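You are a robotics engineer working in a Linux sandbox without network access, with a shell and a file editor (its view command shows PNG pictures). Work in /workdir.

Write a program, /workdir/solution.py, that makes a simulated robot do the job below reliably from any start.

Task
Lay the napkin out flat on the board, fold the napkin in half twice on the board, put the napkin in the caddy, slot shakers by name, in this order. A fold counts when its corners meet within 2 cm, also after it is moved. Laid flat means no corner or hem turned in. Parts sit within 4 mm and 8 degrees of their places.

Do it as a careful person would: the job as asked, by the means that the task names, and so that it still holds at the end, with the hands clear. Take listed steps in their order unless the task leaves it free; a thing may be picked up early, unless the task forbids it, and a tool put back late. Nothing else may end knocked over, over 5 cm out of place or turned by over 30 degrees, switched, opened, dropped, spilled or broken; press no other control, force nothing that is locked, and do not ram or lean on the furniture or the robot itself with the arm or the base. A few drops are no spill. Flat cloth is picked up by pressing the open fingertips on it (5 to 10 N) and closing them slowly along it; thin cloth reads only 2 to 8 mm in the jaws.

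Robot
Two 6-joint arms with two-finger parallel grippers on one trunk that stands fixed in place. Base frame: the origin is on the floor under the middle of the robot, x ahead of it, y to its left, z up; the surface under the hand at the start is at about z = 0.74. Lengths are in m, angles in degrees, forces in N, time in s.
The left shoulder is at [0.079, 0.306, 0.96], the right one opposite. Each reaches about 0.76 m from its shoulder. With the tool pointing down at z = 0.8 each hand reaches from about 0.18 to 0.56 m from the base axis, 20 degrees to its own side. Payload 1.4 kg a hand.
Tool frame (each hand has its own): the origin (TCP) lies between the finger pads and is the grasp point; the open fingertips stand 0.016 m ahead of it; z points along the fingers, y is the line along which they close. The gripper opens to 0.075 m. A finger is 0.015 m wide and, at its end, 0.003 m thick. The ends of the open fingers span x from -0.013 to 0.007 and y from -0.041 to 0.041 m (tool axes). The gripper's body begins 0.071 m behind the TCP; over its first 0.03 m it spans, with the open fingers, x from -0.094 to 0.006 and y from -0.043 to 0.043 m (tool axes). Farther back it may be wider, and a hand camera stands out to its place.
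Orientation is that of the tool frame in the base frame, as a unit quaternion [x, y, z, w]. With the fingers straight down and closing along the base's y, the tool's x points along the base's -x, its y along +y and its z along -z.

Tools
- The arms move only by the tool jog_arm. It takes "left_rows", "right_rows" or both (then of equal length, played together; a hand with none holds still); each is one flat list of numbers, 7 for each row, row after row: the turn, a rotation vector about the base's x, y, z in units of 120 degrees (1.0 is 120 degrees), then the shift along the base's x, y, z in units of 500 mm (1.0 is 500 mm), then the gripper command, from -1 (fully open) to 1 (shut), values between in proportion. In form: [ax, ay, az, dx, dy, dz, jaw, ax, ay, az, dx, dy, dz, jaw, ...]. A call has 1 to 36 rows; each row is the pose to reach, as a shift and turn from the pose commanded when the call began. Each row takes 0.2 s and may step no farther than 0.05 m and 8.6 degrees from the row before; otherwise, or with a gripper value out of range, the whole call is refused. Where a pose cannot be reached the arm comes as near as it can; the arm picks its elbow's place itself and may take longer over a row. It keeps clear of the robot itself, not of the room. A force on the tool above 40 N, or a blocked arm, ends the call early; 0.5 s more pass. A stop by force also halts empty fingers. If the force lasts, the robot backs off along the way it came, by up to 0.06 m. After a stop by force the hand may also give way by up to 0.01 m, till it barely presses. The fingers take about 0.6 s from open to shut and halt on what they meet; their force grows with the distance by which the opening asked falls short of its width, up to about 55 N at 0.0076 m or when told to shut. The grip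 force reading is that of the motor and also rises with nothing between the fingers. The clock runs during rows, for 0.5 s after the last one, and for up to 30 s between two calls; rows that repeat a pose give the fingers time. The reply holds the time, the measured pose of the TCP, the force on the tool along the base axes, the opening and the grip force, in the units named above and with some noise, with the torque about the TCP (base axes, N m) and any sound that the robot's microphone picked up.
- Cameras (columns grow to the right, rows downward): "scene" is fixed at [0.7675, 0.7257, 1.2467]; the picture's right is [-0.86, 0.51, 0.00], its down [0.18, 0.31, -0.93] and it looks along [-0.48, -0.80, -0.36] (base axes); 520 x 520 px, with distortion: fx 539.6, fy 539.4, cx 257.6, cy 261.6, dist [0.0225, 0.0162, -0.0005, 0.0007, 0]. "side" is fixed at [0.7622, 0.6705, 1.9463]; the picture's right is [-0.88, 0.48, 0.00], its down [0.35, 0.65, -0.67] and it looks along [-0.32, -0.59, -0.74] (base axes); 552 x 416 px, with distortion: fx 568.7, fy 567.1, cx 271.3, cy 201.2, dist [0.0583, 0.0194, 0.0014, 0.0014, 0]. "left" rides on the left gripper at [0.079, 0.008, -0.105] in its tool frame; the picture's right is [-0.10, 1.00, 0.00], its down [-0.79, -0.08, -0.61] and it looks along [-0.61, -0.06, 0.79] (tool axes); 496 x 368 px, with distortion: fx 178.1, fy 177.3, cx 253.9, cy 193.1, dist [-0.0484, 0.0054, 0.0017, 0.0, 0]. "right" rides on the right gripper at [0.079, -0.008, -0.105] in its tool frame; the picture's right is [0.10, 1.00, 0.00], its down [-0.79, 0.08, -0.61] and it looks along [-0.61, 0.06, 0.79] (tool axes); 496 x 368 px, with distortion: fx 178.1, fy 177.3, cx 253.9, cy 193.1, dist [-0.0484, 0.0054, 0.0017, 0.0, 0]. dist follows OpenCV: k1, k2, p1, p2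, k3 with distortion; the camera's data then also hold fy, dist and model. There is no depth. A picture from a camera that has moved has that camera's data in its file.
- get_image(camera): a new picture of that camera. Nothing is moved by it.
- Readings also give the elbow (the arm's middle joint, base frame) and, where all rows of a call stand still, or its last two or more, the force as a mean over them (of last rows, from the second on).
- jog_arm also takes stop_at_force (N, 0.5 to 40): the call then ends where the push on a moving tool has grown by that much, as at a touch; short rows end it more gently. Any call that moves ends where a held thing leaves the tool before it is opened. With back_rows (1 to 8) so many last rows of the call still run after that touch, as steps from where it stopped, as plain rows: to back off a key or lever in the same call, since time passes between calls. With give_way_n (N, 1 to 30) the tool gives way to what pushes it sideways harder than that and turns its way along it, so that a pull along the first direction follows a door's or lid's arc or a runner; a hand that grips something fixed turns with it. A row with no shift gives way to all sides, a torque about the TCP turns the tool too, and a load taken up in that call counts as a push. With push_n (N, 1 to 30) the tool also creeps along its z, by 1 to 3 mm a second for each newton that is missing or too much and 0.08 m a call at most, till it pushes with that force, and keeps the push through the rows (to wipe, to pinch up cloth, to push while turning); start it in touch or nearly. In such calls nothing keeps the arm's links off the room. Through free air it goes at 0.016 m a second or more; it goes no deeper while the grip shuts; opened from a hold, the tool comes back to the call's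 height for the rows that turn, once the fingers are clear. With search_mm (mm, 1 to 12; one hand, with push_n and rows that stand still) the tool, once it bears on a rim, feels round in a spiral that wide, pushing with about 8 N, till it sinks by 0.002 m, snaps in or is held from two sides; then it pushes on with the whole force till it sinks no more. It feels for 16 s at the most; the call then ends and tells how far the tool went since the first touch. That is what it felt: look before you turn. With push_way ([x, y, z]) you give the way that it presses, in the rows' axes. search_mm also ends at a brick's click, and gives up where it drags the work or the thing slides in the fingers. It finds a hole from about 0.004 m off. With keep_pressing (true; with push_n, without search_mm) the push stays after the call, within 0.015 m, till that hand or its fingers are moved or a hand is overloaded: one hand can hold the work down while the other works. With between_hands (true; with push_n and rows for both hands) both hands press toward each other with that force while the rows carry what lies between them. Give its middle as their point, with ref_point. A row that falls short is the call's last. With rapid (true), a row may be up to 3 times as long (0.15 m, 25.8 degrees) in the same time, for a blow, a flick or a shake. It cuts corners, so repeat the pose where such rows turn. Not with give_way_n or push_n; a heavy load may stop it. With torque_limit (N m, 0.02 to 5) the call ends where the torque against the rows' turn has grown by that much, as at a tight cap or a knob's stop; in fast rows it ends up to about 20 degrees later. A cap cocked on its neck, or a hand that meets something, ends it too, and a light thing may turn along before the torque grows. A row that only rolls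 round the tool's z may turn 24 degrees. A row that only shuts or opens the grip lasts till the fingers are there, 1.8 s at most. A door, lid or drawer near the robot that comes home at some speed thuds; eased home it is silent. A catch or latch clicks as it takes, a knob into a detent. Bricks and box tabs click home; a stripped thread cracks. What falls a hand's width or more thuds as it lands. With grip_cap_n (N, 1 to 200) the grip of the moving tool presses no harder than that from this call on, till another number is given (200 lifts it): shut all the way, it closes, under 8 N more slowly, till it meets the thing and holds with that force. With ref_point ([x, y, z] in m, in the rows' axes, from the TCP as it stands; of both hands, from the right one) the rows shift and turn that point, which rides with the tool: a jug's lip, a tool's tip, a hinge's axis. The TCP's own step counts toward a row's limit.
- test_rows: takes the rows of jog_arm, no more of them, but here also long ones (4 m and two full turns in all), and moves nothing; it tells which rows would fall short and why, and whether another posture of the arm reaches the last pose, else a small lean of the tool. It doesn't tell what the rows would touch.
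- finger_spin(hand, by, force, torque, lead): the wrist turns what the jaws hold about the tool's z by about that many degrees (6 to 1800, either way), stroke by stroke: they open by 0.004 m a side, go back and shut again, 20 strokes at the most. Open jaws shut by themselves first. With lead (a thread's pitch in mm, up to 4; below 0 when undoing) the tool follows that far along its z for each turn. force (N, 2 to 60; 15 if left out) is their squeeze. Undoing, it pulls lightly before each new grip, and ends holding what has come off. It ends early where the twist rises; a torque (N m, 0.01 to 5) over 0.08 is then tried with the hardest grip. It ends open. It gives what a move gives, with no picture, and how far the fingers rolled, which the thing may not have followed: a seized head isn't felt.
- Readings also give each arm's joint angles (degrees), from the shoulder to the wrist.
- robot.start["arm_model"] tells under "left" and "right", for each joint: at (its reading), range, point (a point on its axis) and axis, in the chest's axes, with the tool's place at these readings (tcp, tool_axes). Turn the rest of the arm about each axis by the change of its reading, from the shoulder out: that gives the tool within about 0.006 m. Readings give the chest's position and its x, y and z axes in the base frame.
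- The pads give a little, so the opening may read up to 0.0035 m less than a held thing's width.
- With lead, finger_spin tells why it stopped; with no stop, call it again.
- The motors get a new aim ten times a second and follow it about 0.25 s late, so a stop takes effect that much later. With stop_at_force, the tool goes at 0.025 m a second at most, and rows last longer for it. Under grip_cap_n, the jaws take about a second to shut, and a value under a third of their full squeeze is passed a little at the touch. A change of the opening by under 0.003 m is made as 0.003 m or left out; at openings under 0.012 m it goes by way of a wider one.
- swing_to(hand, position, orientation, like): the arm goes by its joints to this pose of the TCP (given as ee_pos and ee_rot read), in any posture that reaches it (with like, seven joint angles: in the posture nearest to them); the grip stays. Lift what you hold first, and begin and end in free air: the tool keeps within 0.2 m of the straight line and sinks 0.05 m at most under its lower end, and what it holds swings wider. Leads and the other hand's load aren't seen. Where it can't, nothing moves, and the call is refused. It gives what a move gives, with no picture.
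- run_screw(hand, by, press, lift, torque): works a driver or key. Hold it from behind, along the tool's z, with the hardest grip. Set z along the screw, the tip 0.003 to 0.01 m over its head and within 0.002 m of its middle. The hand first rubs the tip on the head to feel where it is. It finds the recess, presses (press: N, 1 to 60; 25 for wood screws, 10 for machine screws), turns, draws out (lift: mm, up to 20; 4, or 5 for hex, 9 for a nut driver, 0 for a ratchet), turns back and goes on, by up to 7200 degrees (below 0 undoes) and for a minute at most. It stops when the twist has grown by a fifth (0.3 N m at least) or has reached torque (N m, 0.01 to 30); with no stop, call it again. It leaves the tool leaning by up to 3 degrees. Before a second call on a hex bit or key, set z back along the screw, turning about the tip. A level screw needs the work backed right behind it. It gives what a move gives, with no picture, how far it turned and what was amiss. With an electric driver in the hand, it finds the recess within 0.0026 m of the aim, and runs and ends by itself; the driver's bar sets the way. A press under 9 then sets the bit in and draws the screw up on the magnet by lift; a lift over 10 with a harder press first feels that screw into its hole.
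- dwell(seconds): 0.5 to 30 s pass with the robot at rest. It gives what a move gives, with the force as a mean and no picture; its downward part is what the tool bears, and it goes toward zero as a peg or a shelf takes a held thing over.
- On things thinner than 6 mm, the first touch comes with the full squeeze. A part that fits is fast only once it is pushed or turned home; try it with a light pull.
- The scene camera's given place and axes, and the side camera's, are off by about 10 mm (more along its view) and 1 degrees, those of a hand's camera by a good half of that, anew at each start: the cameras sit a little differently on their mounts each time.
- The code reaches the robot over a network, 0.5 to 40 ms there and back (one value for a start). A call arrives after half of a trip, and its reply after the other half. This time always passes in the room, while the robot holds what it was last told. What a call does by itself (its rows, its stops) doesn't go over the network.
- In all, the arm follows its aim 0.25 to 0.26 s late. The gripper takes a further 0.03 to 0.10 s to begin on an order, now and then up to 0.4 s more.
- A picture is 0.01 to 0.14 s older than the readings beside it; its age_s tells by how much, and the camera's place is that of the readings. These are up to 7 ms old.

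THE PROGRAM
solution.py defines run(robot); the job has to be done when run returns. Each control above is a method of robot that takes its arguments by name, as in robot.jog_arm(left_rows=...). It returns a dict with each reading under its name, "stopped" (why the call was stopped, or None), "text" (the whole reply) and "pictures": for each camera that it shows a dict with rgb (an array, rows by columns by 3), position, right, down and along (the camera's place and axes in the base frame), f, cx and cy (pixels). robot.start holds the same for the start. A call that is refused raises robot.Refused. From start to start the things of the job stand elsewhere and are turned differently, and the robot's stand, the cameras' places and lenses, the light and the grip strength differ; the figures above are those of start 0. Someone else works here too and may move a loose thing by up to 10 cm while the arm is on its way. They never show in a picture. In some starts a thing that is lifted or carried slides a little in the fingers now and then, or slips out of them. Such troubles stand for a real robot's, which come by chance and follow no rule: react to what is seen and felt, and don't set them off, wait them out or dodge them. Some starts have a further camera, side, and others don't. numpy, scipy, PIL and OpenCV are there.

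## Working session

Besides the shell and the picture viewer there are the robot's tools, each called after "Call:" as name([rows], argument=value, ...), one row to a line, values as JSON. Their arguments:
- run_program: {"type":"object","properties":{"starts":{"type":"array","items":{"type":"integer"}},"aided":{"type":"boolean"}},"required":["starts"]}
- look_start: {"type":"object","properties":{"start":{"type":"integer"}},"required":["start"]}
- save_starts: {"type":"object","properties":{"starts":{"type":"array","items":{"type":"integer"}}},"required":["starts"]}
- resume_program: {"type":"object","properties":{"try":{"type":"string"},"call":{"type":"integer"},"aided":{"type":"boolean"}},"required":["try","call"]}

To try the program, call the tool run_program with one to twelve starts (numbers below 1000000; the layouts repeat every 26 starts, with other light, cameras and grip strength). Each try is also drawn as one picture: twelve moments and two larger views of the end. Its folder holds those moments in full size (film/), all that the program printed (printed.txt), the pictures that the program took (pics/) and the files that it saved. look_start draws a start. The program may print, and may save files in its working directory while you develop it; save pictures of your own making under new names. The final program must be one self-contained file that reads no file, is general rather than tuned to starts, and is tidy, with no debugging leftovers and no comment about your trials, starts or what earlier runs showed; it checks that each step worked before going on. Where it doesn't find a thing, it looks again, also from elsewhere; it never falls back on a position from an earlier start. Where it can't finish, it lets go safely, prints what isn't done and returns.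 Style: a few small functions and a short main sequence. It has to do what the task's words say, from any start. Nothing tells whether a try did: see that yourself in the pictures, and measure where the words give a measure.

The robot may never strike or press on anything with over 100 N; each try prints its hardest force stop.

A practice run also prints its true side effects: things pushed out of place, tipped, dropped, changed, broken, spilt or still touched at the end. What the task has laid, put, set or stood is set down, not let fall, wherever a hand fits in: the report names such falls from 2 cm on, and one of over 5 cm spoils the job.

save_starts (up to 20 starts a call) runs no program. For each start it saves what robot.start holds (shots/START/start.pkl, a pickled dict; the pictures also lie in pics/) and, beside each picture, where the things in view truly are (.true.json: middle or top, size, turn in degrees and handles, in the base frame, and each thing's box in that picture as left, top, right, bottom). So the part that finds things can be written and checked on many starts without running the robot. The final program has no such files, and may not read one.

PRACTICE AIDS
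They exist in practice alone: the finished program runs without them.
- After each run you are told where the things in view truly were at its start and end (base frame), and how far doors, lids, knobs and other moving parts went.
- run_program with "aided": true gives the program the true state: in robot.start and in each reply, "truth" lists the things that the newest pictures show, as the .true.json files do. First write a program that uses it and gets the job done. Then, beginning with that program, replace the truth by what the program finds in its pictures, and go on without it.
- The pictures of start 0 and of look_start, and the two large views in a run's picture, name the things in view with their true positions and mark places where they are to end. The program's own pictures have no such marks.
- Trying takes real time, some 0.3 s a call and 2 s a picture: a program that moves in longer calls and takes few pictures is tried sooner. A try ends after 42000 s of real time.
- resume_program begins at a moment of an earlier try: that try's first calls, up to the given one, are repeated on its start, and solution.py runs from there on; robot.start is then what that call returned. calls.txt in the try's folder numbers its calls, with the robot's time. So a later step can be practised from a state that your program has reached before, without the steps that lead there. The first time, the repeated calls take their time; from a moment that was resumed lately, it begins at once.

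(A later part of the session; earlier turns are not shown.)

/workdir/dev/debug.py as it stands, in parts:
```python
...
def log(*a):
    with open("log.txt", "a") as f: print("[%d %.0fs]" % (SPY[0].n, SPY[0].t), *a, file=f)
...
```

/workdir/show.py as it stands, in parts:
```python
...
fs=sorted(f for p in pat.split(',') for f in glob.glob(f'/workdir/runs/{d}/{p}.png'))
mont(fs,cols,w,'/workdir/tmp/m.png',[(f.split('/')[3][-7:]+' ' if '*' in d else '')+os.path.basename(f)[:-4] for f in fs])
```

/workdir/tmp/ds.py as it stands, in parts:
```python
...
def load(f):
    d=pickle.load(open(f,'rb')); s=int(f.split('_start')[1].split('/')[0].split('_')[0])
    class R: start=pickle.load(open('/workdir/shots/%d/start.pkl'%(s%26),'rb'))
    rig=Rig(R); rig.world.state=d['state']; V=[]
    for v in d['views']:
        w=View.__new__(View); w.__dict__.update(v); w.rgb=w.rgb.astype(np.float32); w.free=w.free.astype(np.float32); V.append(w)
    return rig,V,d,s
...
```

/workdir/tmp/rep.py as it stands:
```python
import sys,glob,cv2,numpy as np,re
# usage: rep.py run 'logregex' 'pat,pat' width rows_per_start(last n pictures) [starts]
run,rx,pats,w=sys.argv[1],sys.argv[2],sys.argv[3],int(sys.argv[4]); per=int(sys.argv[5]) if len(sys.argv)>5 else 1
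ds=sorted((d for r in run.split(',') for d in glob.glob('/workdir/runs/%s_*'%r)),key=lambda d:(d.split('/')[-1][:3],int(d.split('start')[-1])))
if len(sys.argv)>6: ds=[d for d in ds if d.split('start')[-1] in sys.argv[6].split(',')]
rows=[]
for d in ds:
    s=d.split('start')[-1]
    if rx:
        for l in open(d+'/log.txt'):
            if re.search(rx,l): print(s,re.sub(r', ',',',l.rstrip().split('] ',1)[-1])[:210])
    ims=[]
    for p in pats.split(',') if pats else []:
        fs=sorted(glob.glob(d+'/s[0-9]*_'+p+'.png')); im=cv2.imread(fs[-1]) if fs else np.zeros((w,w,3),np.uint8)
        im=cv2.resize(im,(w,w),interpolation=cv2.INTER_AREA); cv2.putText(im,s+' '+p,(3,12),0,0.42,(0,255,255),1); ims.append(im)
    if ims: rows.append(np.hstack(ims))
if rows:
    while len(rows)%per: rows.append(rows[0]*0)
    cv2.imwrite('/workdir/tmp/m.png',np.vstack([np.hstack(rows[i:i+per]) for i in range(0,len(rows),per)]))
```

```bash
cd /workdir; cat > tmp/rel.py <<'EOF'
import sys,glob,re,numpy as np
runs=sys.argv[1].split(',')
for d in sorted(d for r in runs for d in glob.glob('/workdir/runs/%s_*'%r)):
    s=d.split('start')[-1]; out={}; side=None
    for l in open(d+'/log.txt'):
        m=re.search(r'\] side (-?1)',l)
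        if m: side=int(m.group(1))
        m=re.search(r'\] [#=](\w+) (\[\[.*?\]\])',l)
        if m:
            C=np.array(eval(m.group(2))); t=re.search(r'tips (\[\[.*?\]\])',l)
            out[m.group(1)]=(C,np.array(eval(t.group(1))) if t else None)
    if 'square' not in out or 'downA' not in out: continue
    o=[0,3,2,1] if side==-1 else [1,2,3,0]; near=1 if side==-1 else 0; f=np.array([1,-side,1])
    F=lambda v:'%4d%4d%3d |'%tuple(v*f)
    S=out['strip'][0][o]; A,TA=out['heldA']; E,TE=out['heldE']; D,TD=out['downA']; Q=out['square'][0][o]; A,E,D=A[o],E[o],D[o]; t=TD[near]*[1,1,0]
    print(s,'V%d'%(int(s)%3),'%2d'%side,'strip',F(S[3]-S[2]),'heldA',F(A[2]-TA[near]),F(A[3]-TA[near]),'downA',F(D[2]-TD[near]),F(D[3]-TD[near]),'z%2d'%TD[near][2],'end',F(Q[0]-t),F(Q[2]-t),F(Q[3]-t))
EOF
python3 tmp/rel.py 118,119
```

```text
3198 V0 -1 strip    5  10  0 | heldA  -13   4 12 |    1  -1  4 | downA  -21   6 12 |   -2  -2  2 | z18 end  -27 -13  1 |  -31 -11 13 |  -15  -7  7 |
3200 V2  1 strip   -7   8-11 | heldA   -5  -7 27 |   -2   0 18 | downA  -23  -6 17 |   -8  -9 14 | z16 end  -35   1  1 |  -30   1 29 |  -12   8 48 |
3204 V0 -1 strip    4   7 -3 | heldA    1   2 24 |    0   1  5 | downA   -7 -16 16 |    0  -2  2 | z18 end  -20 -21  1 |  -33 -22  1 |  -11  -7  9 |
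3205 V1 -1 strip    6  11  0 | heldA   -8  -5  1 |   -3   8 -5 | downA   -7   3  1 |    9   1 -5 | z16 end  -24 -15  1 |  -24 -13 16 |    2  -6 18 |
3207 V0  1 strip   -1   4 -1 | heldA  -16  -2  1 |    1   4 -1 | downA  -11  14  1 |    0  -4  0 | z16 end  -22 -17  1 |  -17   4 27 |   -8 -20 18 |
3214 V1 -1 strip    1   7  0 | heldA   -3   0  5 |   -1   2  3 | downA   -5  -3  3 |   -2  -3  2 | z17 end  -22 -18  1 |  -11 -16 28 |   -6  -6 23 |
3215 V2 -1 strip   -1   7 -1 | heldA  -10  -9  8 |    1   1  1 | downA  -17   8  7 |   -1   3 -1 | z17 end  -27  -6  1 |  -27 -22 13 |  -11 -16 14 |
3217 V1 -1 strip    4  12 -8 | heldA  -11  -7  7 |    1   7 -5 | downA  -14  -2  8 |    6   3 -4 | z18 end  -15 -25  1 |  -15 -15  7 |    5   0 13 |
3220 V1 -1 strip    2  13  0 | heldA   -8  -8 17 |   -1   0  4 | downA  -17  -6 12 |    0  -3  2 | z19 end   -4 -53  1 |  -32 -22  7 |  -11  -9 11 |
3149 V2 -1 strip    9  29  0 | heldA   -7  -6 21 |   -2  -1  2 | downA  -15  -9 14 |   -2  -2  0 | z17 end  -29 -15  1 |  -22  24 24 |   -5  -5  8 |
3150 V0 -1 strip    4   8  0 | heldA  -11  -7 19 |    0   1 10 | downA  -20   1 15 |   -4  -6  6 | z16 end  -28 -24  1 |  -32 -24 20 |  -15 -26 15 |
3158 V2 -1 strip   -3  14 -1 | heldA   -4  -4 12 |    0   1  3 | downA  -10  -1  6 |    1  -5  1 | z17 end  -22 -21  1 |  -23  -5 10 |  -12  -7 11 |
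3203 V2  1 strip   -6  11 -1 | heldA   -2   2 -1 |    2   5  4 | downA   -2  -2  1 |   -2  -6  3 | z18 end  -37  -3  1 |  -18 -17 11 |  -16 -21  6 |
3206 V2 -1 strip    1  14-13 | heldA    0   1 15 |    1   1  9 | downA   -5 -10  9 |    0  -7  5 | z17 end  -14 -23  1 |  -17 -22 12 |  -10 -12 14 |
3219 V0 -1 strip   -4   8 -1 | heldA   -1   0 -1 |    0   1  1 | downA    0   2 -2 |    1  -1  0 | z16 end  -24 -22  1 |  -11 -21 13 |   -8 -16 17 |
3221 V2 -1 strip  -18   4 -1 | heldA    1   1  5 |   -4  -3  4 | downA   -2  -7  4 |   -5  -3  3 | z18 end  -27 -17  1 |  -12 -20  1 |  -11 -17  5 |
```

```bash
cd /workdir; python3 - <<'EOF'
import glob,re,numpy as np
for d in sorted(glob.glob('runs/11[89]_*')):
    row=[]
    for l in open(d+'/log.txt'):
        m=re.search(r'\] [#=](square|swivelled|heldC|carried|caddy) (\[\[.*?\]\])',l)
        if m and m.group(1)!='carried':
            C=np.array(eval(m.group(2))); row.append('%s z%s xy%d'%(m.group(1)[:3],','.join(str(z) for z in (C[:,2]-C[:,2].min())[[3,2,1]]),max(np.linalg.norm((a-b)[:2]) for a in C for b in C)))
    if row: print(d[-4:],' | '.join(row))
EOF
grep -n "fall\|short\|keeps\|near the other" <(python3 - <<'EOF'
import pickle
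c=pickle.load(open('/workdir/runs/118_start3214/calls.pkl','rb'))
for i,(n,kw,r) in enumerate(c):
    if 160<i<185 and 'text' in r: print(i,n,r['text'][:260].replace('\n',' '))
EOF
) | cut -c1-330
```

```text
3198 squ z0,12,6 xy16 | swi z0,12,7 xy16 | hel z0,10,6 xy15 | cad z0,9,5 xy13
3200 squ z28,20,0 xy34 | swi z26,21,0 xy82 | hel z26,21,0 xy82 | cad z23,15,0 xy92
3204 squ z1,0,8 xy26 | swi z1,0,4 xy38 | hel z1,0,4 xy31 | cad z1,0,3 xy31
3205 squ z1,15,17 xy27 | swi z1,14,17 xy39 | swi z1,14,15 xy47 | hel z1,13,15 xy46 | cad z1,14,15 xy44
3207 squ z26,0,0 xy25 | swi z28,0,0 xy23 | hel z29,0,0 xy22 | cad z18,0,0 xy23
3214 squ z1,27,22 xy20 | swi z0,10,9 xy50 | hel z0,10,9 xy50 | cad z2,10,10 xy48
3215 squ z1,12,13 xy24 | swi z1,5,8 xy25 | hel z1,5,7 xy29 | cad z1,7,7 xy33
3217 squ z1,6,12 xy32 | swi z1,8,7 xy54 | swi z1,4,7 xy61 | hel z1,5,7 xy56 | cad z1,7,7 xy54
3220 squ z1,6,10 xy44 | swi z1,6,8 xy67 | hel z1,7,8 xy60 | cad z3,7,8 xy58
3149 squ z0,23,7 xy40 | swi z0,20,8 xy46 | hel z0,20,7 xy46 | cad z1,19,7 xy48
3150 squ z1,19,14 xy17 | swi z1,13,7 xy15 | hel z1,13,7 xy14 | cad z1,5,6 xy21
3158 squ z1,9,10 xy17 | swi z2,10,8 xy21 | hel z1,9,8 xy21 | cad z1,9,9 xy21
3203 squ z10,1,0 xy36 | swi z9,1,0 xy40 | hel z9,1,0 xy40 | cad z8,0,1 xy43
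3206 squ z1,11,13 xy12 | swi z2,3,2 xy42 | hel z2,2,1 xy40 | cad z2,4,2 xy36
3219 squ z1,12,16 xy17 | swi z1,11,13 xy12 | swi z1,11,14 xy12 | hel z1,12,13 xy13 | cad z1,11,12 xy13
3221 squ z7,0,4 xy19 | swi z7,0,2 xy18 | hel z6,0,1 xy21 | cad z5,0,1 xy22
```

```bash
cd /workdir; python3 - <<'EOF'
import pickle,re,numpy as np
for run in ('118_start3214','118_start3205'):
    c=pickle.load(open('/workdir/runs/%s/calls.pkl'%run,'rb'))
    k=[int(re.match(r'\[(\d+)',l).group(1)) for l in open('/workdir/runs/%s/log.txt'%run) if '#freeE' in l][0]
    for i in range(k-6,k+7):
        n,kw,r=c[i]
        if n=='jog_arm': print(run,i,[(a,len(b)//7) for a,b in kw.items() if 'rows' in a],r['stopped'],'|',r['text'][:230].replace('\n',' ').split('t:')[0])
s=pickle.load(open('/workdir/shots/0/start.pkl','rb')); print(s['arm_model']['right']['range'])
EOF
python3 tmp/rep.py 118,119 'pick |swivel |turned by' '' 100 | grep -v "'l'.*'r'" | cut -c1-90 | awk '{s[$1]=s[$1]" | "substr($0,6)} END{for(k in s) print k, s[k]}' | sed -E "s/pick //g; s/[]()'[]//g" | sort | cut -c1-330
```

```text
118_start3214 141 [('left_rows', 6), ('right_rows', 6)] None | 
118_start3214 143 [('left_rows', 4)] None | 
118_start3214 144 [('left_rows', 2)] None | 
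118_start3214 145 [('left_rows', 6)] None | 
118_start3214 148 [('right_rows', 3)] None | 
118_start3214 149 [('right_rows', 1)] None | 
118_start3214 150 [('right_rows', 1)] None | 
118_start3214 153 [('right_rows', 4)] None | 
118_start3205 137 [('left_rows', 5), ('right_rows', 5)] None | 
118_start3205 139 [('left_rows', 4)] None | 
118_start3205 140 [('left_rows', 2)] None | 
118_start3205 141 [('left_rows', 6)] None | 
118_start3205 144 [('right_rows', 3)] None | 
118_start3205 145 [('right_rows', 3)] None | 
118_start3205 146 [('right_rows', 3)] None | 
118_start3205 149 [('right_rows', 4)] None | 
[[-148.0, 173.0], [-88.0, 118.0], [0.0, 0.0], [2.0, 175.0], [-88.0, 88.0], [2.0, 178.0], [-118.0, 118.0]]
3149  | True r,t3,-7,4,0.0018 | True l,t3,0,4,0.0026 | swivel right -119 tilt 0 | turned by -119 | @swivel z 1  9 21  1 open 0.24 err  90   2 142 189 A0.24 133 157 130 168 b 9 1 | True r,t2,-1,-3,0.0026
3150  | True r,t3,-5,4,0.0022 | True l,t18,5,0,0.0065 | swivel right -123 tilt 0 | turned by -122 | @swivel z 1  8 14  2 open 0.26 err 127   3 135 200 A0.25 126 148 169 165 b13 - | True r,t2,-2,-4,0.003
3158  | True r,t3,-7,3,0.0022 | True l,t24,12,-5,0.0022 | swivel right -121 tilt 0 | turned by -121 | @swivel z 1  9 11  3 open 0.26 err 139   2 152 209 A0.26 160 155 145 163 b5 9  | True r,t2,-3,-4,0.0022
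3159  | True r,t2,-1,2,0.0021 | False l,t27,11,-6,0.0 | True l,t27,8,-6,0.0013
3173  | True r,t12,-4,-5,0.0028
3184  | True r,t9,-5,-4,0.0027
3198  | True r,t3,-4,0,0.0022 | True l,t18,6,-2,0.0019 | swivel right -120 tilt 0 | turned by -120 | @swivel z 1  8 13  1 open 0.27 err 144   0 132 205 A0.26 150 145 160 164 b10   | True r,t2,-4,-3,0.0029
3199  | True r,t21,-3,9,0.0023 | True r,t18,-5,9,0.0023 | True l,t9,1,5,0.0023
3200  | True r,t30,1,18,0.0022 | True r,t33,1,20,0.0067 | True r,t39,1,16,0.0024 | True r,t45,6,24,0.0024 | True l,t2,-3,-2,0.0022 | True r,t7,2,-1,0.0024 | swivel left -61 tilt 12 | turned by -61 | @swivel z20  1 22 27 open 0.24 err  78   7 111 188 A0.24 145 125 157 150 b -4  | True r,t6,0,-2,0.0024
3203  | True l,t2,-6,-3,0.0024 | True r,t36,8,-9,0.0016 | swivel left -52 tilt 0 | turned by -52 | @swivel z 9  1  2 10 open 0.27 err 136   1 125 205 A0.26 140 156 149 152 b11 1 | True l,t2,-2,-2,0.0072
3204  | True r,t3,-7,2,0.0019 | True l,t12,2,2,0.0022 | swivel right -130 tilt 0 | turned by -130 | @swivel z1 5 1 2 open 0.28 err 118   3 151 198 A0.27 151 170 143 161 b6 5 7 1 | True r,t2,-1,-3,0.0026
3205  | True r,t12,-6,6,0.0024 | True l,t3,1,4,0.0024 | swivel right -121 tilt 0 | turned by -121 | @swivel z 1 18 15  2 open 0.27 err 118   8 128 177 A0.27 140 148 162 171 b 5 1 | swivel right -51 tilt 0 | turned by -51 | @swivel z 1 16 15  2 open 0.27 err 111   3 128 173 A0.27 154 135 168 168 b 5 1 | True r,t2,-1,-1,0.0034
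3206  | True r,t3,-6,3,0.0023 | True l,t3,3,2,0.0023 | swivel right -140 tilt 0 | turned by -139 | @swivel z1 3 4 3 open 0.27 err 120   4 127 201 A0.26 155 143 164 151 b11  3 14 | True r,t2,-1,-2,0.0033
3207  | True r,t42,-4,15,0.0017 | True r,t45,-2,14,0.0021 | False r,t44,14,32,0.0 | True l,t2,-6,-2,0.0021 | True r,t4,0,-4,0.0021 | swivel left -46 tilt 0 | turned by -46 | @swivel z18  1  1 29 open 0.26 err 139   2 120 197 A0.25 159 136 171 147 b3 8  | True r,t6,2,2,0.0023
3213  | True r,t24,1,12,0.0022 | True r,t27,2,16,0.0026 | True r,t30,4,15,0.0022
3214  | True r,t9,-7,3,0.0026 | True l,t3,3,5,0.0022 | swivel right -133 tilt 0 | turned by -133 | @swivel z 1 10 11  1 open 0.27 err 107  10 130 189 A0.27 149 139 169 165 b5 5  | True r,t2,-1,-4,0.0025
3215  | True r,t3,-5,3,0.0023 | True l,t9,1,5,0.0019 | swivel right -117 tilt 0 | turned by -116 | @swivel z1 9 6 2 open 0.28 err 135   3 139 208 A0.28 159 145 171 161 b4 2 9 5 | True r,t6,-3,-2,0.0023
3217  | True r,t18,-2,11,0.0023 | True l,t3,1,4,0.0023 | swivel right -141 tilt 0 | turned by -141 | @swivel z1 8 9 2 open 0.25 err 101   2 151 187 A0.26 152 155 149 162 b15  2 11 | swivel right -38 tilt 0 | turned by -38 | @swivel z1 8 5 2 open 0.26 err 102   2 150 185 A0.26 160 155 156 157 b8 3 8 3 | True r,t2,-3,-5,0.003
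3219  | True r,t3,-5,2,0.0026 | True l,t3,5,4,0.0021 | swivel right -117 tilt 0 | turned by -116 | @swivel z 1 14 12  2 open 0.26 err 139   1 135 209 A0.25 144 145 165 161 b4 5  | swivel right -41 tilt 0 | turned by -40 | @swivel z 1 15 12  2 open 0.26 err 146   2 134 209 A0.25 151 143 166 157 b6 4  | True r,t2,-3,-4,0.0026
3220  | True r,t3,-8,1,0.0021 | True l,t3,3,3,0.0022 | swivel right -146 tilt 0 | turned by -147 | @swivel z1 9 7 2 open 0.28 err 101   1 146 187 A0.28 168 155 152 158 b  2 -13  | True r,t2,-2,-3,0.0034
3221  | True r,t3,-2,1,0.0019 | True l,t24,12,-4,0.0022 | swivel right -130 tilt 0 | turned by -130 | @swivel z1 3 1 8 open 0.27 err 135   2 135 209 A0.26 145 146 164 160 b6 9 6 3 | True r,t2,-4,-2,0.0026
```

```bash
cd /workdir; cat > tmp/notes.py <<'EOF'
import pickle,re,sys,glob,collections
# notes in the replies other than readings
for d in sorted(d for r in sys.argv[1].split(',') for d in glob.glob('/workdir/runs/%s_*'%r)):
    if len(sys.argv)>2 and d[-4:] not in sys.argv[2].split(','): continue
    c=pickle.load(open(d+'/calls.pkl','rb')); marks=[(int(m.group(1)),m.group(2)) for l in open(d+'/log.txt') for m in [re.match(r'\[(\d+) \d+s\] [#=@](\w+)',l)] if m]
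    for i,(n,kw,r) in enumerate(c):
        if n!='jog_arm': continue
        t=' '.join(l for l in r['text'].split('\n') if l.strip() and not re.match(r'(t|left_[\w ]+|right_[\w ]+|chest \w+|truth):',l))
        if re.search('short|reach|blocked|near',t): print(d[-4:],i+1,([m for k,m in marks if k>i]+[''])[0],t[:200])
EOF
python3 tmp/notes.py 118,119 | cut -c1-260 | head -60
```

```text
3199 253  left hand out of reach, approached as far as the arm can: row 2 (row 2: the arm would meet the other arm; short by 0.005 m and 1.0 degrees) left joints allow a turn about the tool's z of: [80.0, 0.0] 
3199 254  left joints allow a turn about the tool's z of: [80.0, -10.0] right joints allow a turn about the tool's z of: [100.0, -140.0] stops so far: 1 stopped in row 2 (left hand): the arm was blocked (arm ne
3199 255  right hand out of reach, approached as far as the arm can: row 3 (row 3: the arm would meet the other arm; short by 0.013 m and 0.0 degrees) left joints allow a turn about the tool's z of: [60.0, -150
3205 142 freeE left hand out of reach, approached as far as the arm can: row 2 (row 2: the arm would meet the other arm; short by 0.013 m and 0.0 degrees) left joints allow a turn about the tool's z of: [10.0, 0.0]
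3205 145 downA right hand out of reach, approached as far as the arm can: row 1 (row 1: the arm would meet the other arm; short by 0.0 m and 6.0 degrees) right joints allow a turn about the tool's z of: [0.0, -200.0
3205 146 downA right hand out of reach, approached as far as the arm can: row 1 (row 1: the arm would meet the other arm; short by 0.001 m and 6.0 degrees) right joints allow a turn about the tool's z of: [0.0, -200
3205 147 downA right hand out of reach, approached as far as the arm can: row 1 (row 1: the arm would meet the other arm; short by 0.0 m and 6.0 degrees) right joints allow a turn about the tool's z of: [0.0, -200.0
3208 403 draw_c right joints allow a turn about the tool's z of: [230.0, 0.0] stops so far: 1 stopped in row 4 (right hand): the arm was blocked; the commanded pose is now the measured one
3208 529 draw_c right joints allow a turn about the tool's z of: [230.0, 0.0] stops so far: 2 stopped in row 4 (right hand): the arm was blocked; the commanded pose is now the measured one
3214 146 freeE left hand out of reach, approached as far as the arm can: row 2 (row 2: the arm would meet the other arm; short by 0.004 m and 0.0 degrees) left joints allow a turn about the tool's z of: [30.0, 0.0]
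3217 189 freeE left hand out of reach, approached as far as the arm can: row 2 (row 2: the arm would meet the other arm; short by 0.019 m and 1.0 degrees) left joints allow a turn about the tool's z of: [20.0, -30.0
3203 207 heldE right hand out of reach, approached as far as the arm can: row 1 (row 1: the arm would meet the robot's body; short by 0.0 m and 0.0 degrees) right joints allow a turn about the tool's z of: [110.0, 0
3203 208 heldE right hand out of reach, approached as far as the arm can: row 1 (row 1: the arm would meet the robot's body; short by 0.001 m and 0.0 degrees) right joints allow a turn about the tool's z of: [110.0,
```

```bash
cd /workdir; python3 - <<'EOF'
import pickle,re,numpy as np
exec(open('tmp/load.py').read())
for run,tag,a,b in (('118_start3200','#heldA',-8,3),('118_start3198','#heldA',-8,3)):
    c=pickle.load(open('/workdir/runs/%s/calls.pkl'%run,'rb'))
    k=[int(re.match(r'\[(\d+)',l).group(1)) for l in open('/workdir/runs/%s/log.txt'%run) if tag in l][0]
    for i in range(k+a,k+b):
        n,kw,r=c[i]
        if n=='jog_arm':
            rows=np.array(kw['right_rows']).reshape(-1,7)
            print(run[-4:],i+1,len(rows),'last',(rows[-1,3:6]*500).round(),kw.get('push_n'),'pos',np.array(r['right_ee_pos'])*1000,'F',r['right_contact_force'],r['right_finger_gap'])
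EOF
python3 tmp/rep.py 118,119 '#heldA' '' 100 | sed -E 's/#heldA.*tips/ /' | awk '{printf "%s %s; ", $1,$2} END{print ""}'
```

```text
3200 102 21 last [  98.  719. -152.] None pos [376.2 207.6 830. ] F [-0.5, -1.6, 0.3] 0.0421
3200 104 2 last [ -3.   1. -36.] None pos [373.8 208.4 794.7] F [4.7, 9.1, -1.3] 0.0421
3200 105 10 last [0. 0. 0.] 9 pos [375.1 213.2 785.9] F [-0.5, 1.1, 5.6] 0.0418
3200 106 13 last [ 15. -15.   0.] 7 pos [394.5 218.7 785.7] F [-2.1, 1.2, 7.8] 0.0022
3200 107 2 last [ 0.  0. 20.] None pos [394.2 215.8 787.4] F [4.5, 7.4, 1.2] 0.0022
3200 109 4 last [ 22. -22.  37.] None pos [407.2 173.  796. ] F [2.1, 2.9, -0.6] 0.0022
3198 154 2 last [ -0.   4. -38.] None pos [ 316.9 -101.1  789.8] F [-1.1, -1.2, 1.6] 0.0422
3198 155 10 last [0. 0. 0.] 9 pos [ 316.7 -101.6  778.5] F [-0.3, -2.0, 8.6] 0.042
3198 156 2 last [0. 0. 0.] 9 pos [ 317.2 -102.1  778.3] F [-0.1, -0.7, 10.1] 0.042
3198 157 2 last [0. 0. 0.] 9 pos [ 317.4 -102.1  778.1] F [-0.3, -1.5, 9.9] 0.0422
3198 158 13 last [ 15. -15.   0.] 7 pos [ 327.9 -111.5  778.9] F [-2.8, 0.9, 9.2] 0.0024
3198 159 2 last [ 0.  0. 20.] None pos [ 326.8 -113.7  780.5] F [-1.6, 1.3, 0.3] 0.0022
3198 160 1 last [ 0. -0.  8.] None pos [ 328.2 -115.9  786.4] F [-0.8, -1.6, -1.3] 0.0022
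3198 162 3 last [ 22. -20.  37.] None pos [ 350.3 -137.6  825.2] F [-0.7, -0.3, -2.2] 0.0022
3198 [[-149,732,207],[-83,112,10]]; 3199 [[-226,523,207],[-88,154,6]]; 3199 [[-224,525,208],[-87,137,5]]; 3200 [[-238,428,210],[-114,134,7]]; 3200 [[-237,429,211],[-103,139,6]]; 3200 [[-238,428,212],[-95,150,6]]; 3200 [[-239,428,211],[-67,176,4]]; 3200 [[-136,-69,7],[-237,-596,207]]; 3204 [[-236,632,208],[-132,111,3]]; 3205 [[-134,517,208],[-42,126,5]]; 3207 [[-165,371,207],[-77,141,7]]; 3207 [[-165,374,204],[-65,139,6]]; 3207 [[-109,-90,7],[-166,-653,209]]; 3213 [[-228,517,208],[-71,148,5]]; 3213 [[-227,519,208],[-58,165,5]]; 3213 [[-228,518,208],[-46,157,4]]; 3214 [[-139,518,206],[-71,114,4]]; 3215 [[-235,612,208],[-147,113,5]]; 3217 [[-178,466,206],[-111,116,7]]; 3220 [[-183,622,205],[-135,104,5]]; 3149 [[-184,569,206],[-122,109,5]]; 3150 [[-74,722,207],[0,119,8]]; 3158 [[-249,726,206],[-128,141,5]]; 3159 [[-172,786,209],[-89,132,11]]; 3203 [[-10,-155,8],[-86,-853,208]]; 3206 [[-191,574,207],[-123,107,4]]; 3219 [[-81,581,209],[-18,110,4]]; 3221 [[-75,776,207],[-2,154,10]]; 
```

```bash
cd /workdir; cat > tmp/seq2.py <<'EOF'
import sys,glob,cv2,numpy as np,re
# usage: seq2.py run:start[:from:to] width per_row
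w,per=int(sys.argv[2]),int(sys.argv[3]); ims=[]
for spec in sys.argv[1].split(','):
    p=spec.split(':'); fs=sorted(glob.glob('/workdir/runs/%s_start%s/k[0-9]*.pkl'%(p[0],p[1])))
    if len(p)>2: fs=fs[int(p[2]):int(p[3])]
    for f in fs:
        g=re.sub(r'/k(\d+_\w+)\.pkl',r'/s\1.png',f); im=cv2.resize(cv2.imread(g),(w,w),interpolation=cv2.INTER_AREA)
        cv2.putText(im,p[1]+' '+g.split('/')[-1][1:10],(3,12),0,0.42,(0,255,255),1); ims.append(im)
    while len(ims)%per: ims.append(ims[0]*0)
cv2.imwrite('/workdir/tmp/m.png',np.vstack([np.hstack(ims[i:i+per]) for i in range(0,len(ims),per)]))
EOF
python3 tmp/seq2.py 119:3160 190 10; for d in runs/118_* runs/119_*; do echo -n "$(basename $d | cut -c10-):L$(( $(basename $d | cut -c10-) % 26 )):$(grep -m1 '=strip' $d/log.txt | cut -d' ' -f2 | tr -d ']') "; done
```

```text
3198:L0:205s 3199:L1:297s 3200:L2:159s 3204:L6:212s 3205:L7:146s 3207:L9:225s 3208:L10:238s 3213:L15:215s 3214:L16:141s 3215:L17:216s 3217:L19:207s 3220:L22:208s 3149:L3:443s 3150:L4:235s 3158:L12:211s 3159:L13:219s 3160:L14: 3173:L1: 3184:L12: 3203:L5:236s 3206:L8:283s 3209:L11: 3219:L21:241s 3221:L23:255s 
```

View /workdir/tmp/m.png

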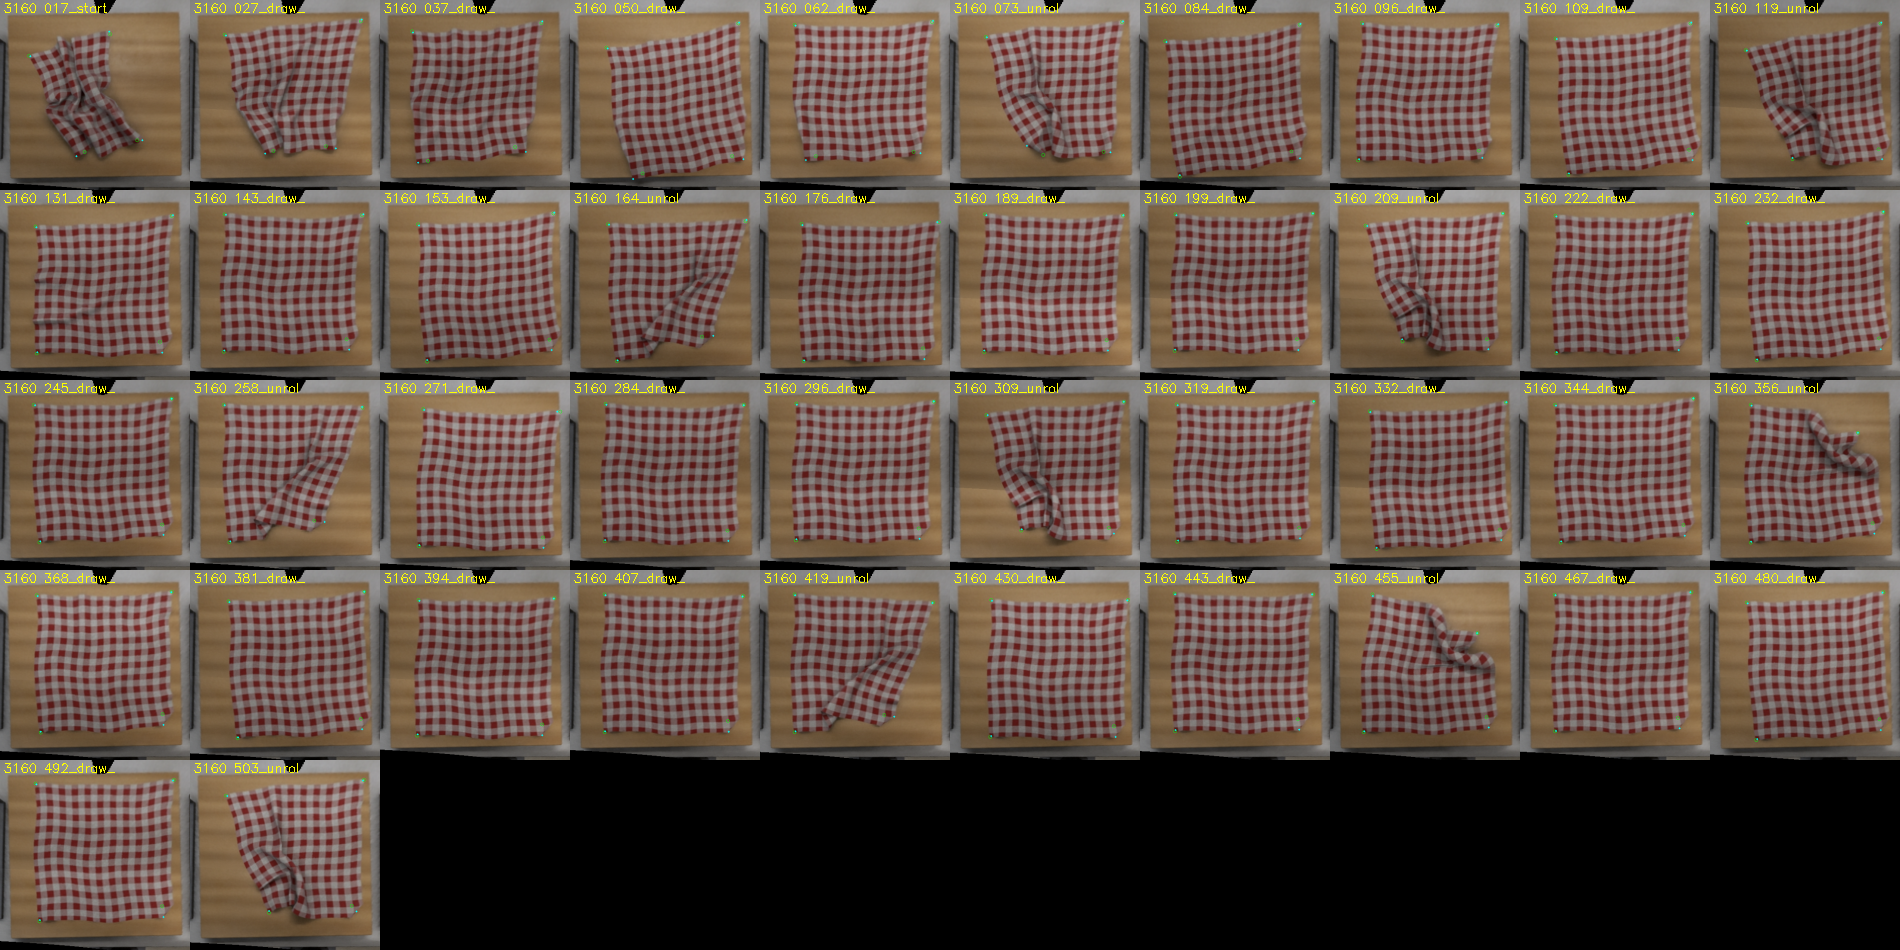

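```bash
cd /workdir; python3 tmp/seq2.py 119:3209:0:30,118:3208:14:44 190 10; grep '@' runs/119_start3160/log.txt | sed -n '4,16p' | cut -c1-130; grep '@' runs/119_start3209/log.txt | sed -n '4,20p' | cut -c1-130
```

```text
[50 73s] @draw_c z[8 1 1 1] open 0.92 err [ 3 25 27  3] A0.90 [308 259 317 311] b[-2 -4  3  5]
[62 88s] @draw_c z[8 1 1 1] open 0.94 err [ 2 24 16  3] A0.92 [312 267 307 319] b[2 0 0 4]
[73 102s] @unroll z[7 1 2 1] open 0.79 err [ 2 43 16  2] A0.77 [268 195 305 317] b[2 8 0 5]
[84 117s] @draw_c z[8 1 1 1] open 0.95 err [ 2  3 25  2] A0.93 [310 281 312 314] b[ 2  6 -1  5]
[96 133s] @draw_c z[7 1 1 1] open 0.97 err [ 2  3 19  2] A0.95 [313 286 311 314] b[ 2  4 11  5]
[109 149s] @draw_c z[7 1 1 1] open 0.97 err [ 2  3 25  2] A0.95 [312 289 318 314] b[ 2  6 10  5]
[119 163s] @unroll z[7 1 1 1] open 0.81 err [ 2  2 24  2] A0.79 [270 208 316 318] b[ 2 -2 12  5]
[131 178s] @draw_c z[8 1 1 1] open 0.94 err [ 2  2 25  3] A0.93 [290 289 319 318] b[ 1  2 11  5]
[143 194s] @draw_c z[8 1 1 1] open 0.98 err [ 2  2 23  3] A0.96 [314 289 315 319] b[ 3  3 11  4]
[153 207s] @draw_c z[7 1 1 1] open 0.99 err [ 3  3 24  2] A0.96 [313 290 319 315] b[ 2  3 10  5]
[164 222s] @unroll z[8 1 1 2] open 0.82 err [ 2  2 26  3] A0.79 [315 229 279 318] b[2 3 3 5]
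[176 237s] @draw_c z[5 1 1 1] open 0.98 err [ 3  2 24  3] A0.96 [314 279 318 313] b[ 1  2 11  7]
[189 253s] @draw_c z[4 1 1 1] open 0.99 err [ 3  3 24  1] A0.97 [314 286 316 318] b[ 3  2 11  4]
[54 84s] @draw_c z[1 1 1 1] open 0.91 err [ 3 27  5  0] A0.90 [301 278 306 315] b[2 5 3 6]
[66 99s] @draw_c z[2 1 1 1] open 0.94 err [ 3 28  4  1] A0.93 [306 287 316 312] b[2 4 4 5]
[78 115s] @unroll z[2 1 1 1] open 0.77 err [ 4 24  3  1] A0.75 [251 215 314 311] b[ 1 27  5  6]
[89 133s] @draw_c z[2 1 1 0] open 0.90 err [10 24 14  1] A0.87 [275 293 301 304] b[ 3 -7  0  6]
[101 155s] @draw_c z[2 1 1 1] open 0.96 err [ 2 30  7  1] A0.93 [310 296 304 317] b[ 2 -2  4  5]
[112 169s] @draw_c z[2 1 1 1] open 0.96 err [ 3 19  3  1] A0.94 [308 291 313 313] b[3 0 3 5]
[125 188s] @draw_c z[1 1 1 1] open 0.97 err [ 2 19  3  1] A0.94 [307 290 313 318] b[3 0 4 7]
[137 204s] @unroll z[1 1 1 1] open 0.79 err [ 2 23  3  1] A0.77 [262 211 315 317] b[  4 -19   6   6]
[148 222s] @draw_c z[1 1 1 1] open 0.95 err [ 3 25 10  2] A0.93 [313 291 302 309] b[3 2 1 6]
[161 238s] @draw_c z[1 1 1 1] open 0.98 err [ 3 19  8  1] A0.94 [312 292 304 314] b[3 4 1 6]
[174 260s] @draw_c z[1 1 1 1] open 0.97 err [ 3 23  4  1] A0.96 [310 292 314 317] b[3 2 5 5]
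[187 276s] @unroll z[1 1 1 1] open 0.83 err [ 2 21  2  1] A0.81 [308 220 288 319] b[ 3  1 -4  6]
[199 292s] @draw_c z[1 1 1 1] open 0.98 err [ 2 20  4  1] A0.96 [313 293 316 315] b[3 5 2 5]
[210 309s] @draw_c z[1 1 1 1] open 0.97 err [ 2 15  3  1] A0.95 [305 296 316 316] b[3 2 3 6]
[221 329s] @draw_c z[1 1 1 1] open 0.97 err [ 2 15  3  2] A0.96 [312 295 316 318] b[3 1 3 5]
[232 344s] @unroll z[1 1 1 1] open 0.78 err [ 2 16  3  1] A0.77 [310 297 228 258] b[ 3  1  3 10]
[244 363s] @draw_c z[1 1 1 1] open 0.97 err [ 2 14  4  1] A0.96 [314 292 308 317] b[3 4 3 2]
```

View /workdir/tmp/m.png

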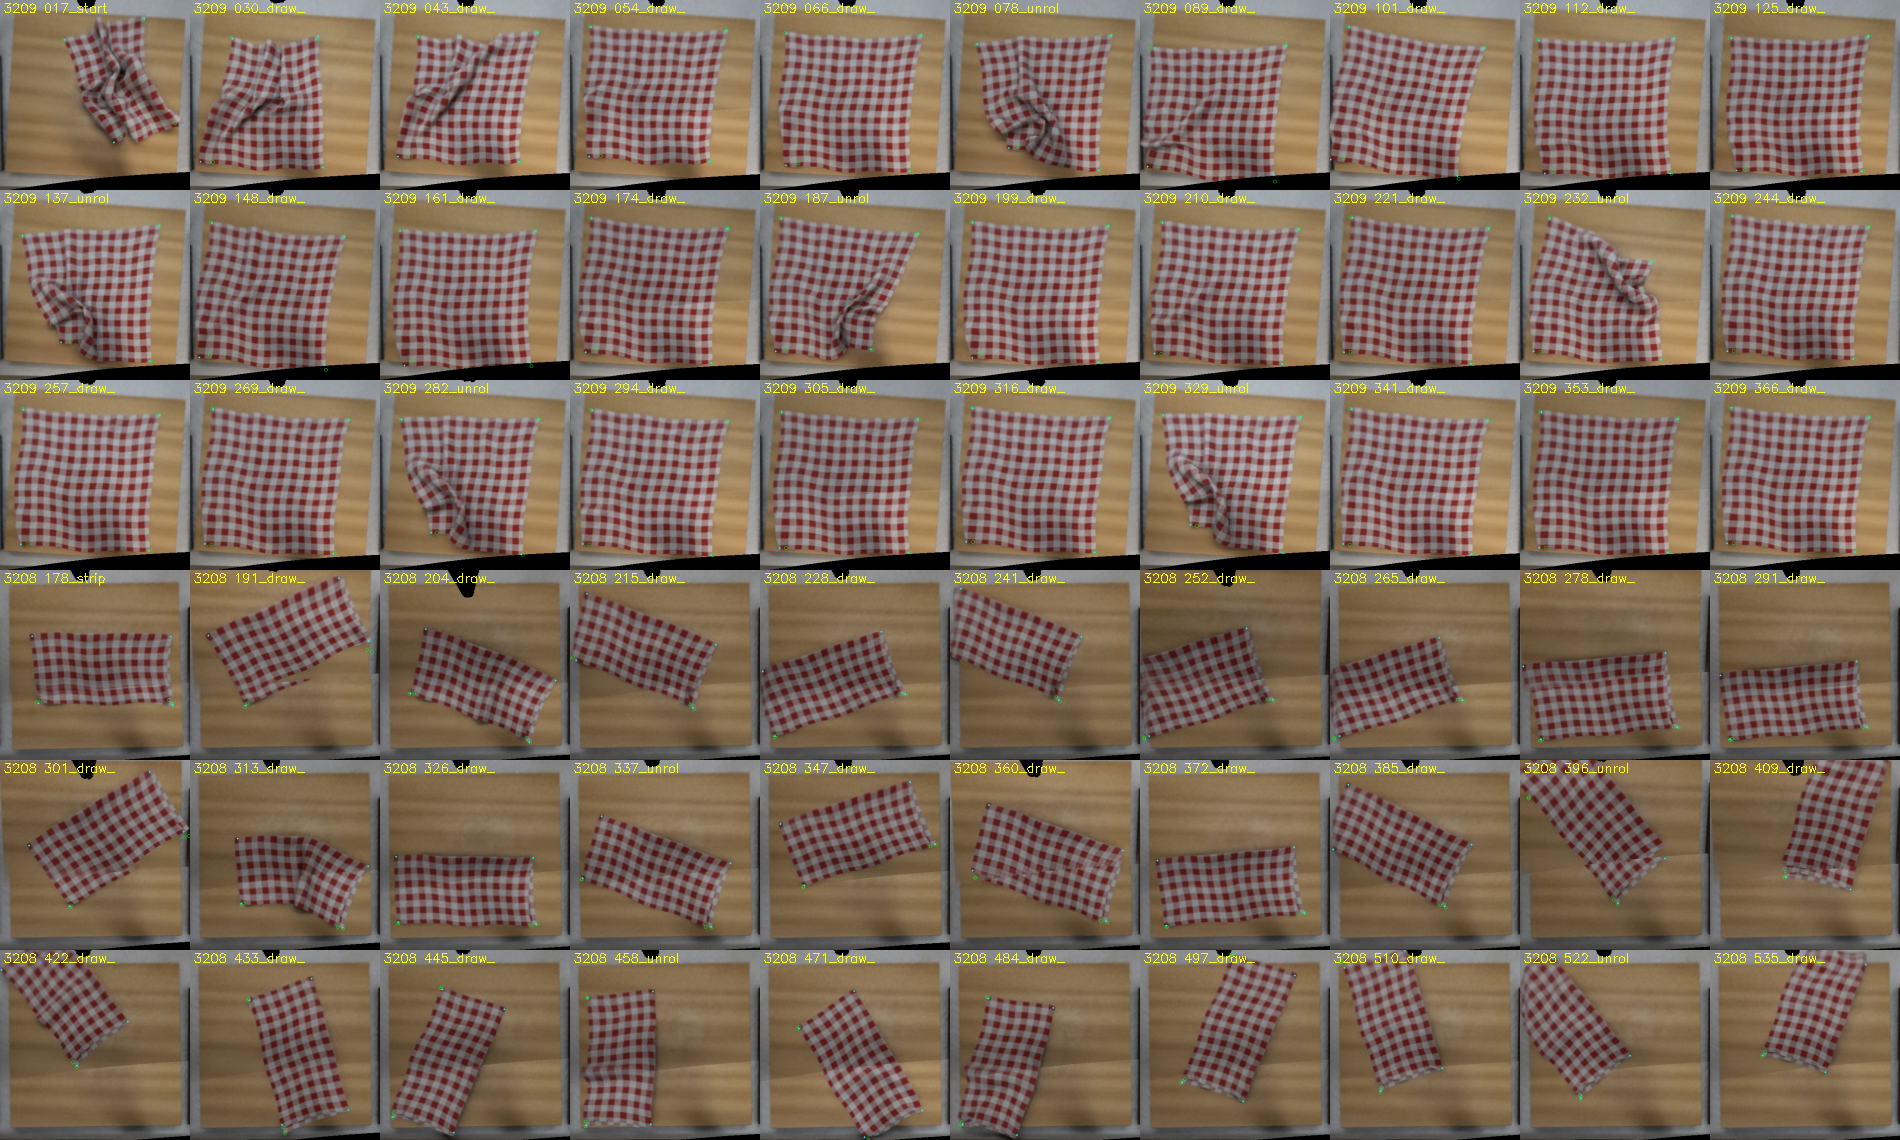

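```bash
cd /workdir; python3 - <<'EOF'
import pickle,glob,numpy as np
o=[]
for f in sorted(glob.glob('runs/118_start3208/k*.pkl'))[14:]:
    C=pickle.load(open(f,'rb'))['C']; o.append('%d/%d'%(1000*np.linalg.norm(C[0]-C[3]),1000*np.linalg.norm(C[1]-C[2])))
print(' '.join(o))
EOF
python3 tmp/rep.py 118,119 '@strip' '' 100 | sed -E 's/z\[.*\] open/open/' | cut -c1-100; python3 tmp/rep.py 118,119 'astray|slack1|#placed|=strip|TROUBLE|STOPPED|pick.*l.*r' 'first_fold,pplaced,strip' 300 2 3199,3149,3205,3159,3208,3221 | cut -c1-170
```

```text
13/10 12/10 13/11 14/12 14/5 13/6 14/4 14/4 12/4 12/5 11/4 13/5 14/2 14/2 13/2 14/2 14/1 13/3 14/3 14/6 14/4 14/3 11/3 11/3 11/4 12/3 12/5 12/1 11/1 12/2
3198 @strip open 0.50 err [148   1   3 154] A0.49 [147 313 154 326] b[0 4 0 0]
3199 @strip open 0.49 err [153   1   2 146] A0.49 [152 316 158 323] b[3 0 2 1]
3200 @strip open 0.49 err [151   2   3 153] A0.49 [150 314 157 323] b[2 0 3 0]
3204 @strip open 0.50 err [154   1   4 148] A0.50 [153 310 155 328] b[1 2 3 0]
3205 @strip open 0.51 err [152   3   2 135] A0.50 [149 314 154 327] b[0 6 1 3]
3207 @strip open 0.51 err [148   3   1 153] A0.50 [146 310 153 327] b[ 0  6  0 -1]
3208 @strip open 0.51 err [180   2   2 174] A0.60 [182 314 182 344] b[  2 -11   4   2]
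3208 @strip open 0.51 err [149   4   2 146] A0.51 [156 311 159 322] b[3 2 5 2]
3213 @strip open 0.50 err [154   3   2 157] A0.50 [151 312 156 328] b[ 1  4  2 -1]
3214 @strip open 0.50 err [154   2   4 154] A0.50 [152 313 155 329] b[1 5 3 0]
3215 @strip open 0.51 err [153   2   3 152] A0.50 [154 315 156 329] b[ 1  2 -1  0]
3217 @strip open 0.50 err [149   3   1 148] A0.49 [148 314 157 328] b[0 2 2 0]
3220 @strip open 0.50 err [150   0   3 146] A0.49 [149 315 154 326] b[2 2 4 0]
3149 @strip open 0.51 err [146   1   2 153] A0.50 [145 313 157 325] b[0 5 0 0]
3150 @strip open 0.50 err [150   4   2 154] A0.50 [147 312 155 324] b[2 6 1 1]
3158 @strip open 0.51 err [152   1   3 153] A0.50 [151 318 155 328] b[ 0  1 -1  0]
3159 @strip open 0.51 err [105   1   1 151] A0.49 [158 318 149 324] b[ 0 -1  3  0]
3203 @strip open 0.50 err [151   2   5 152] A0.49 [149 312 155 324] b[3 2 4 1]
3206 @strip open 0.49 err [154   2   2 144] A0.49 [152 314 154 328] b[3 1 4 0]
3219 @strip open 0.51 err [153   3   2 146] A0.50 [154 315 156 325] b[2 0 3 1]
3221 @strip open 0.51 err [141   3   3 150] A0.50 [156 318 154 321] b[2 2 2 1]
3199 pick False [('l','t0',[0,3],0.0),('r','t0',[-2,2],0.002)]
3199 pick True [('l','t0',[-1,-2],0.002),('r','t0',[-4,2],0.0012)]
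3199 astray 25
3199 slack1 12
3199 #placed [[-169,-142,1],[-103,171,1],[-87,137,11],[-147,-118,25]] tips [[-85,139,11],[-157,-126,13]] [0.002,0.0012]
3199 =strip [[-170,-142,1],[-103,171,1],[-106,144,2],[-156,-133,17]] pairs [[-14,-9,-16],[3,27,-1]] spread 319 open 0.49 top 19
3199 STOPPED stopped in row 2 (left hand): the arm was blocked (arm near the other arm); the commanded pose is now the measured one
3205 pick True [('l','t0',[2,0],0.0017),('r','t0',[-3,4],0.0017)]
3205 astray -32
3205 astray -2
3205 slack1 14
3205 #placed [[-47,-175,1],[-62,143,1],[-43,120,13],[-35,-160,29]] tips [[-43,120,13],[-34,-157,13]] [0.0017,0.0017]
3205 =strip [[-47,-175,1],[-62,142,1],[-68,131,1],[-27,-160,23]] pairs [[-20,-15,-22],[6,11,0]] spread 317 open 0.51 top 23
3208 pick True [('l','t0',[1,2],0.0019),('r','t0',[0,4],0.0019)]
3208 astray -9
3208 slack1 11
3208 #placed [[-91,-179,1],[-86,138,1],[-61,117,9],[-80,-167,11]] tips [[-66,114,13],[-80,-166,11]] [0.0019,0.0019]
3208 =strip [[-91,-180,1],[-86,137,1],[-80,128,2],[-81,-171,2]] pairs [[-10,-9,-1],[-6,9,-1]] spread 317 open 0.51 top 15
3208 STOPPED stopped in row 4 (right hand): the arm was blocked; the commanded pose is now the measured one
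3208 STOPPED stopped in row 4 (right hand): the arm was blocked; the commanded pose is now the measured one
3149 pick False [('l','t0',[-13,6],0.0),('r','t0',[-2,-1],0.0018)]
3149 pick False [('l','t0',[-2,3],0.0),('r','t0',[-4,0],0.002)]
3149 pick False [('l','t0',[-5,2],0.0),('r','t0',[-1,2],0.0018)]
3149 pick True [('l','t0',[-2,-1],0.0018),('r','t0',[-2,2],0.002)]
3149 astray -19
3149 slack1 10
3149 #placed [[-137,-191,1],[-141,125,1],[-116,96,17],[-130,-181,14]] tips [[-115,100,13],[-125,-176,13]] [0.0018,0.002]
3149 =strip [[-137,-191,1],[-140,124,1],[-149,95,1],[-131,-187,2]] pairs [[-6,-4,-1],[9,29,0]] spread 315 open 0.51 top 14
3159 pick True [('l','t0',[-5,-2],0.0013),('r','t0',[-5,0],0.0021)]
3159 astray 24
3159 slack1 9
3159 #placed [[-104,-154,1],[-87,167,1],[-42,152,1],[-100,-131,13]] tips [[-67,149,16],[-96,-129,12]] [0.0013,0.0021]
3159 =strip [[-107,-132,1],[-117,188,1],[-60,180,2],[-109,-111,1]] pairs [[2,-21,0],[-57,8,-1]] spread 320 open 0.51 top 15
3159 STOPPED stopped in row 5 (left hand): the held thing left the tool; the commanded pose is now the measured one
3221 pick True [('l','t0',[2,-2],0.0015),('r','t0',[-4,3],0.0019)]
3221 astray 19
3221 slack1 12
3221 #placed [[-27,-159,1],[-1,157,1],[32,149,1],[-21,-141,26]] tips [[29,136,12],[-18,-137,12]] [0.0015,0.0019]
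3221 =strip [[-31,-145,1],[-24,176,1],[-6,172,2],[-24,-133,11]] pairs [[-7,-12,-10],[-18,4,-1]] spread 321 open 0.51 top 14
```

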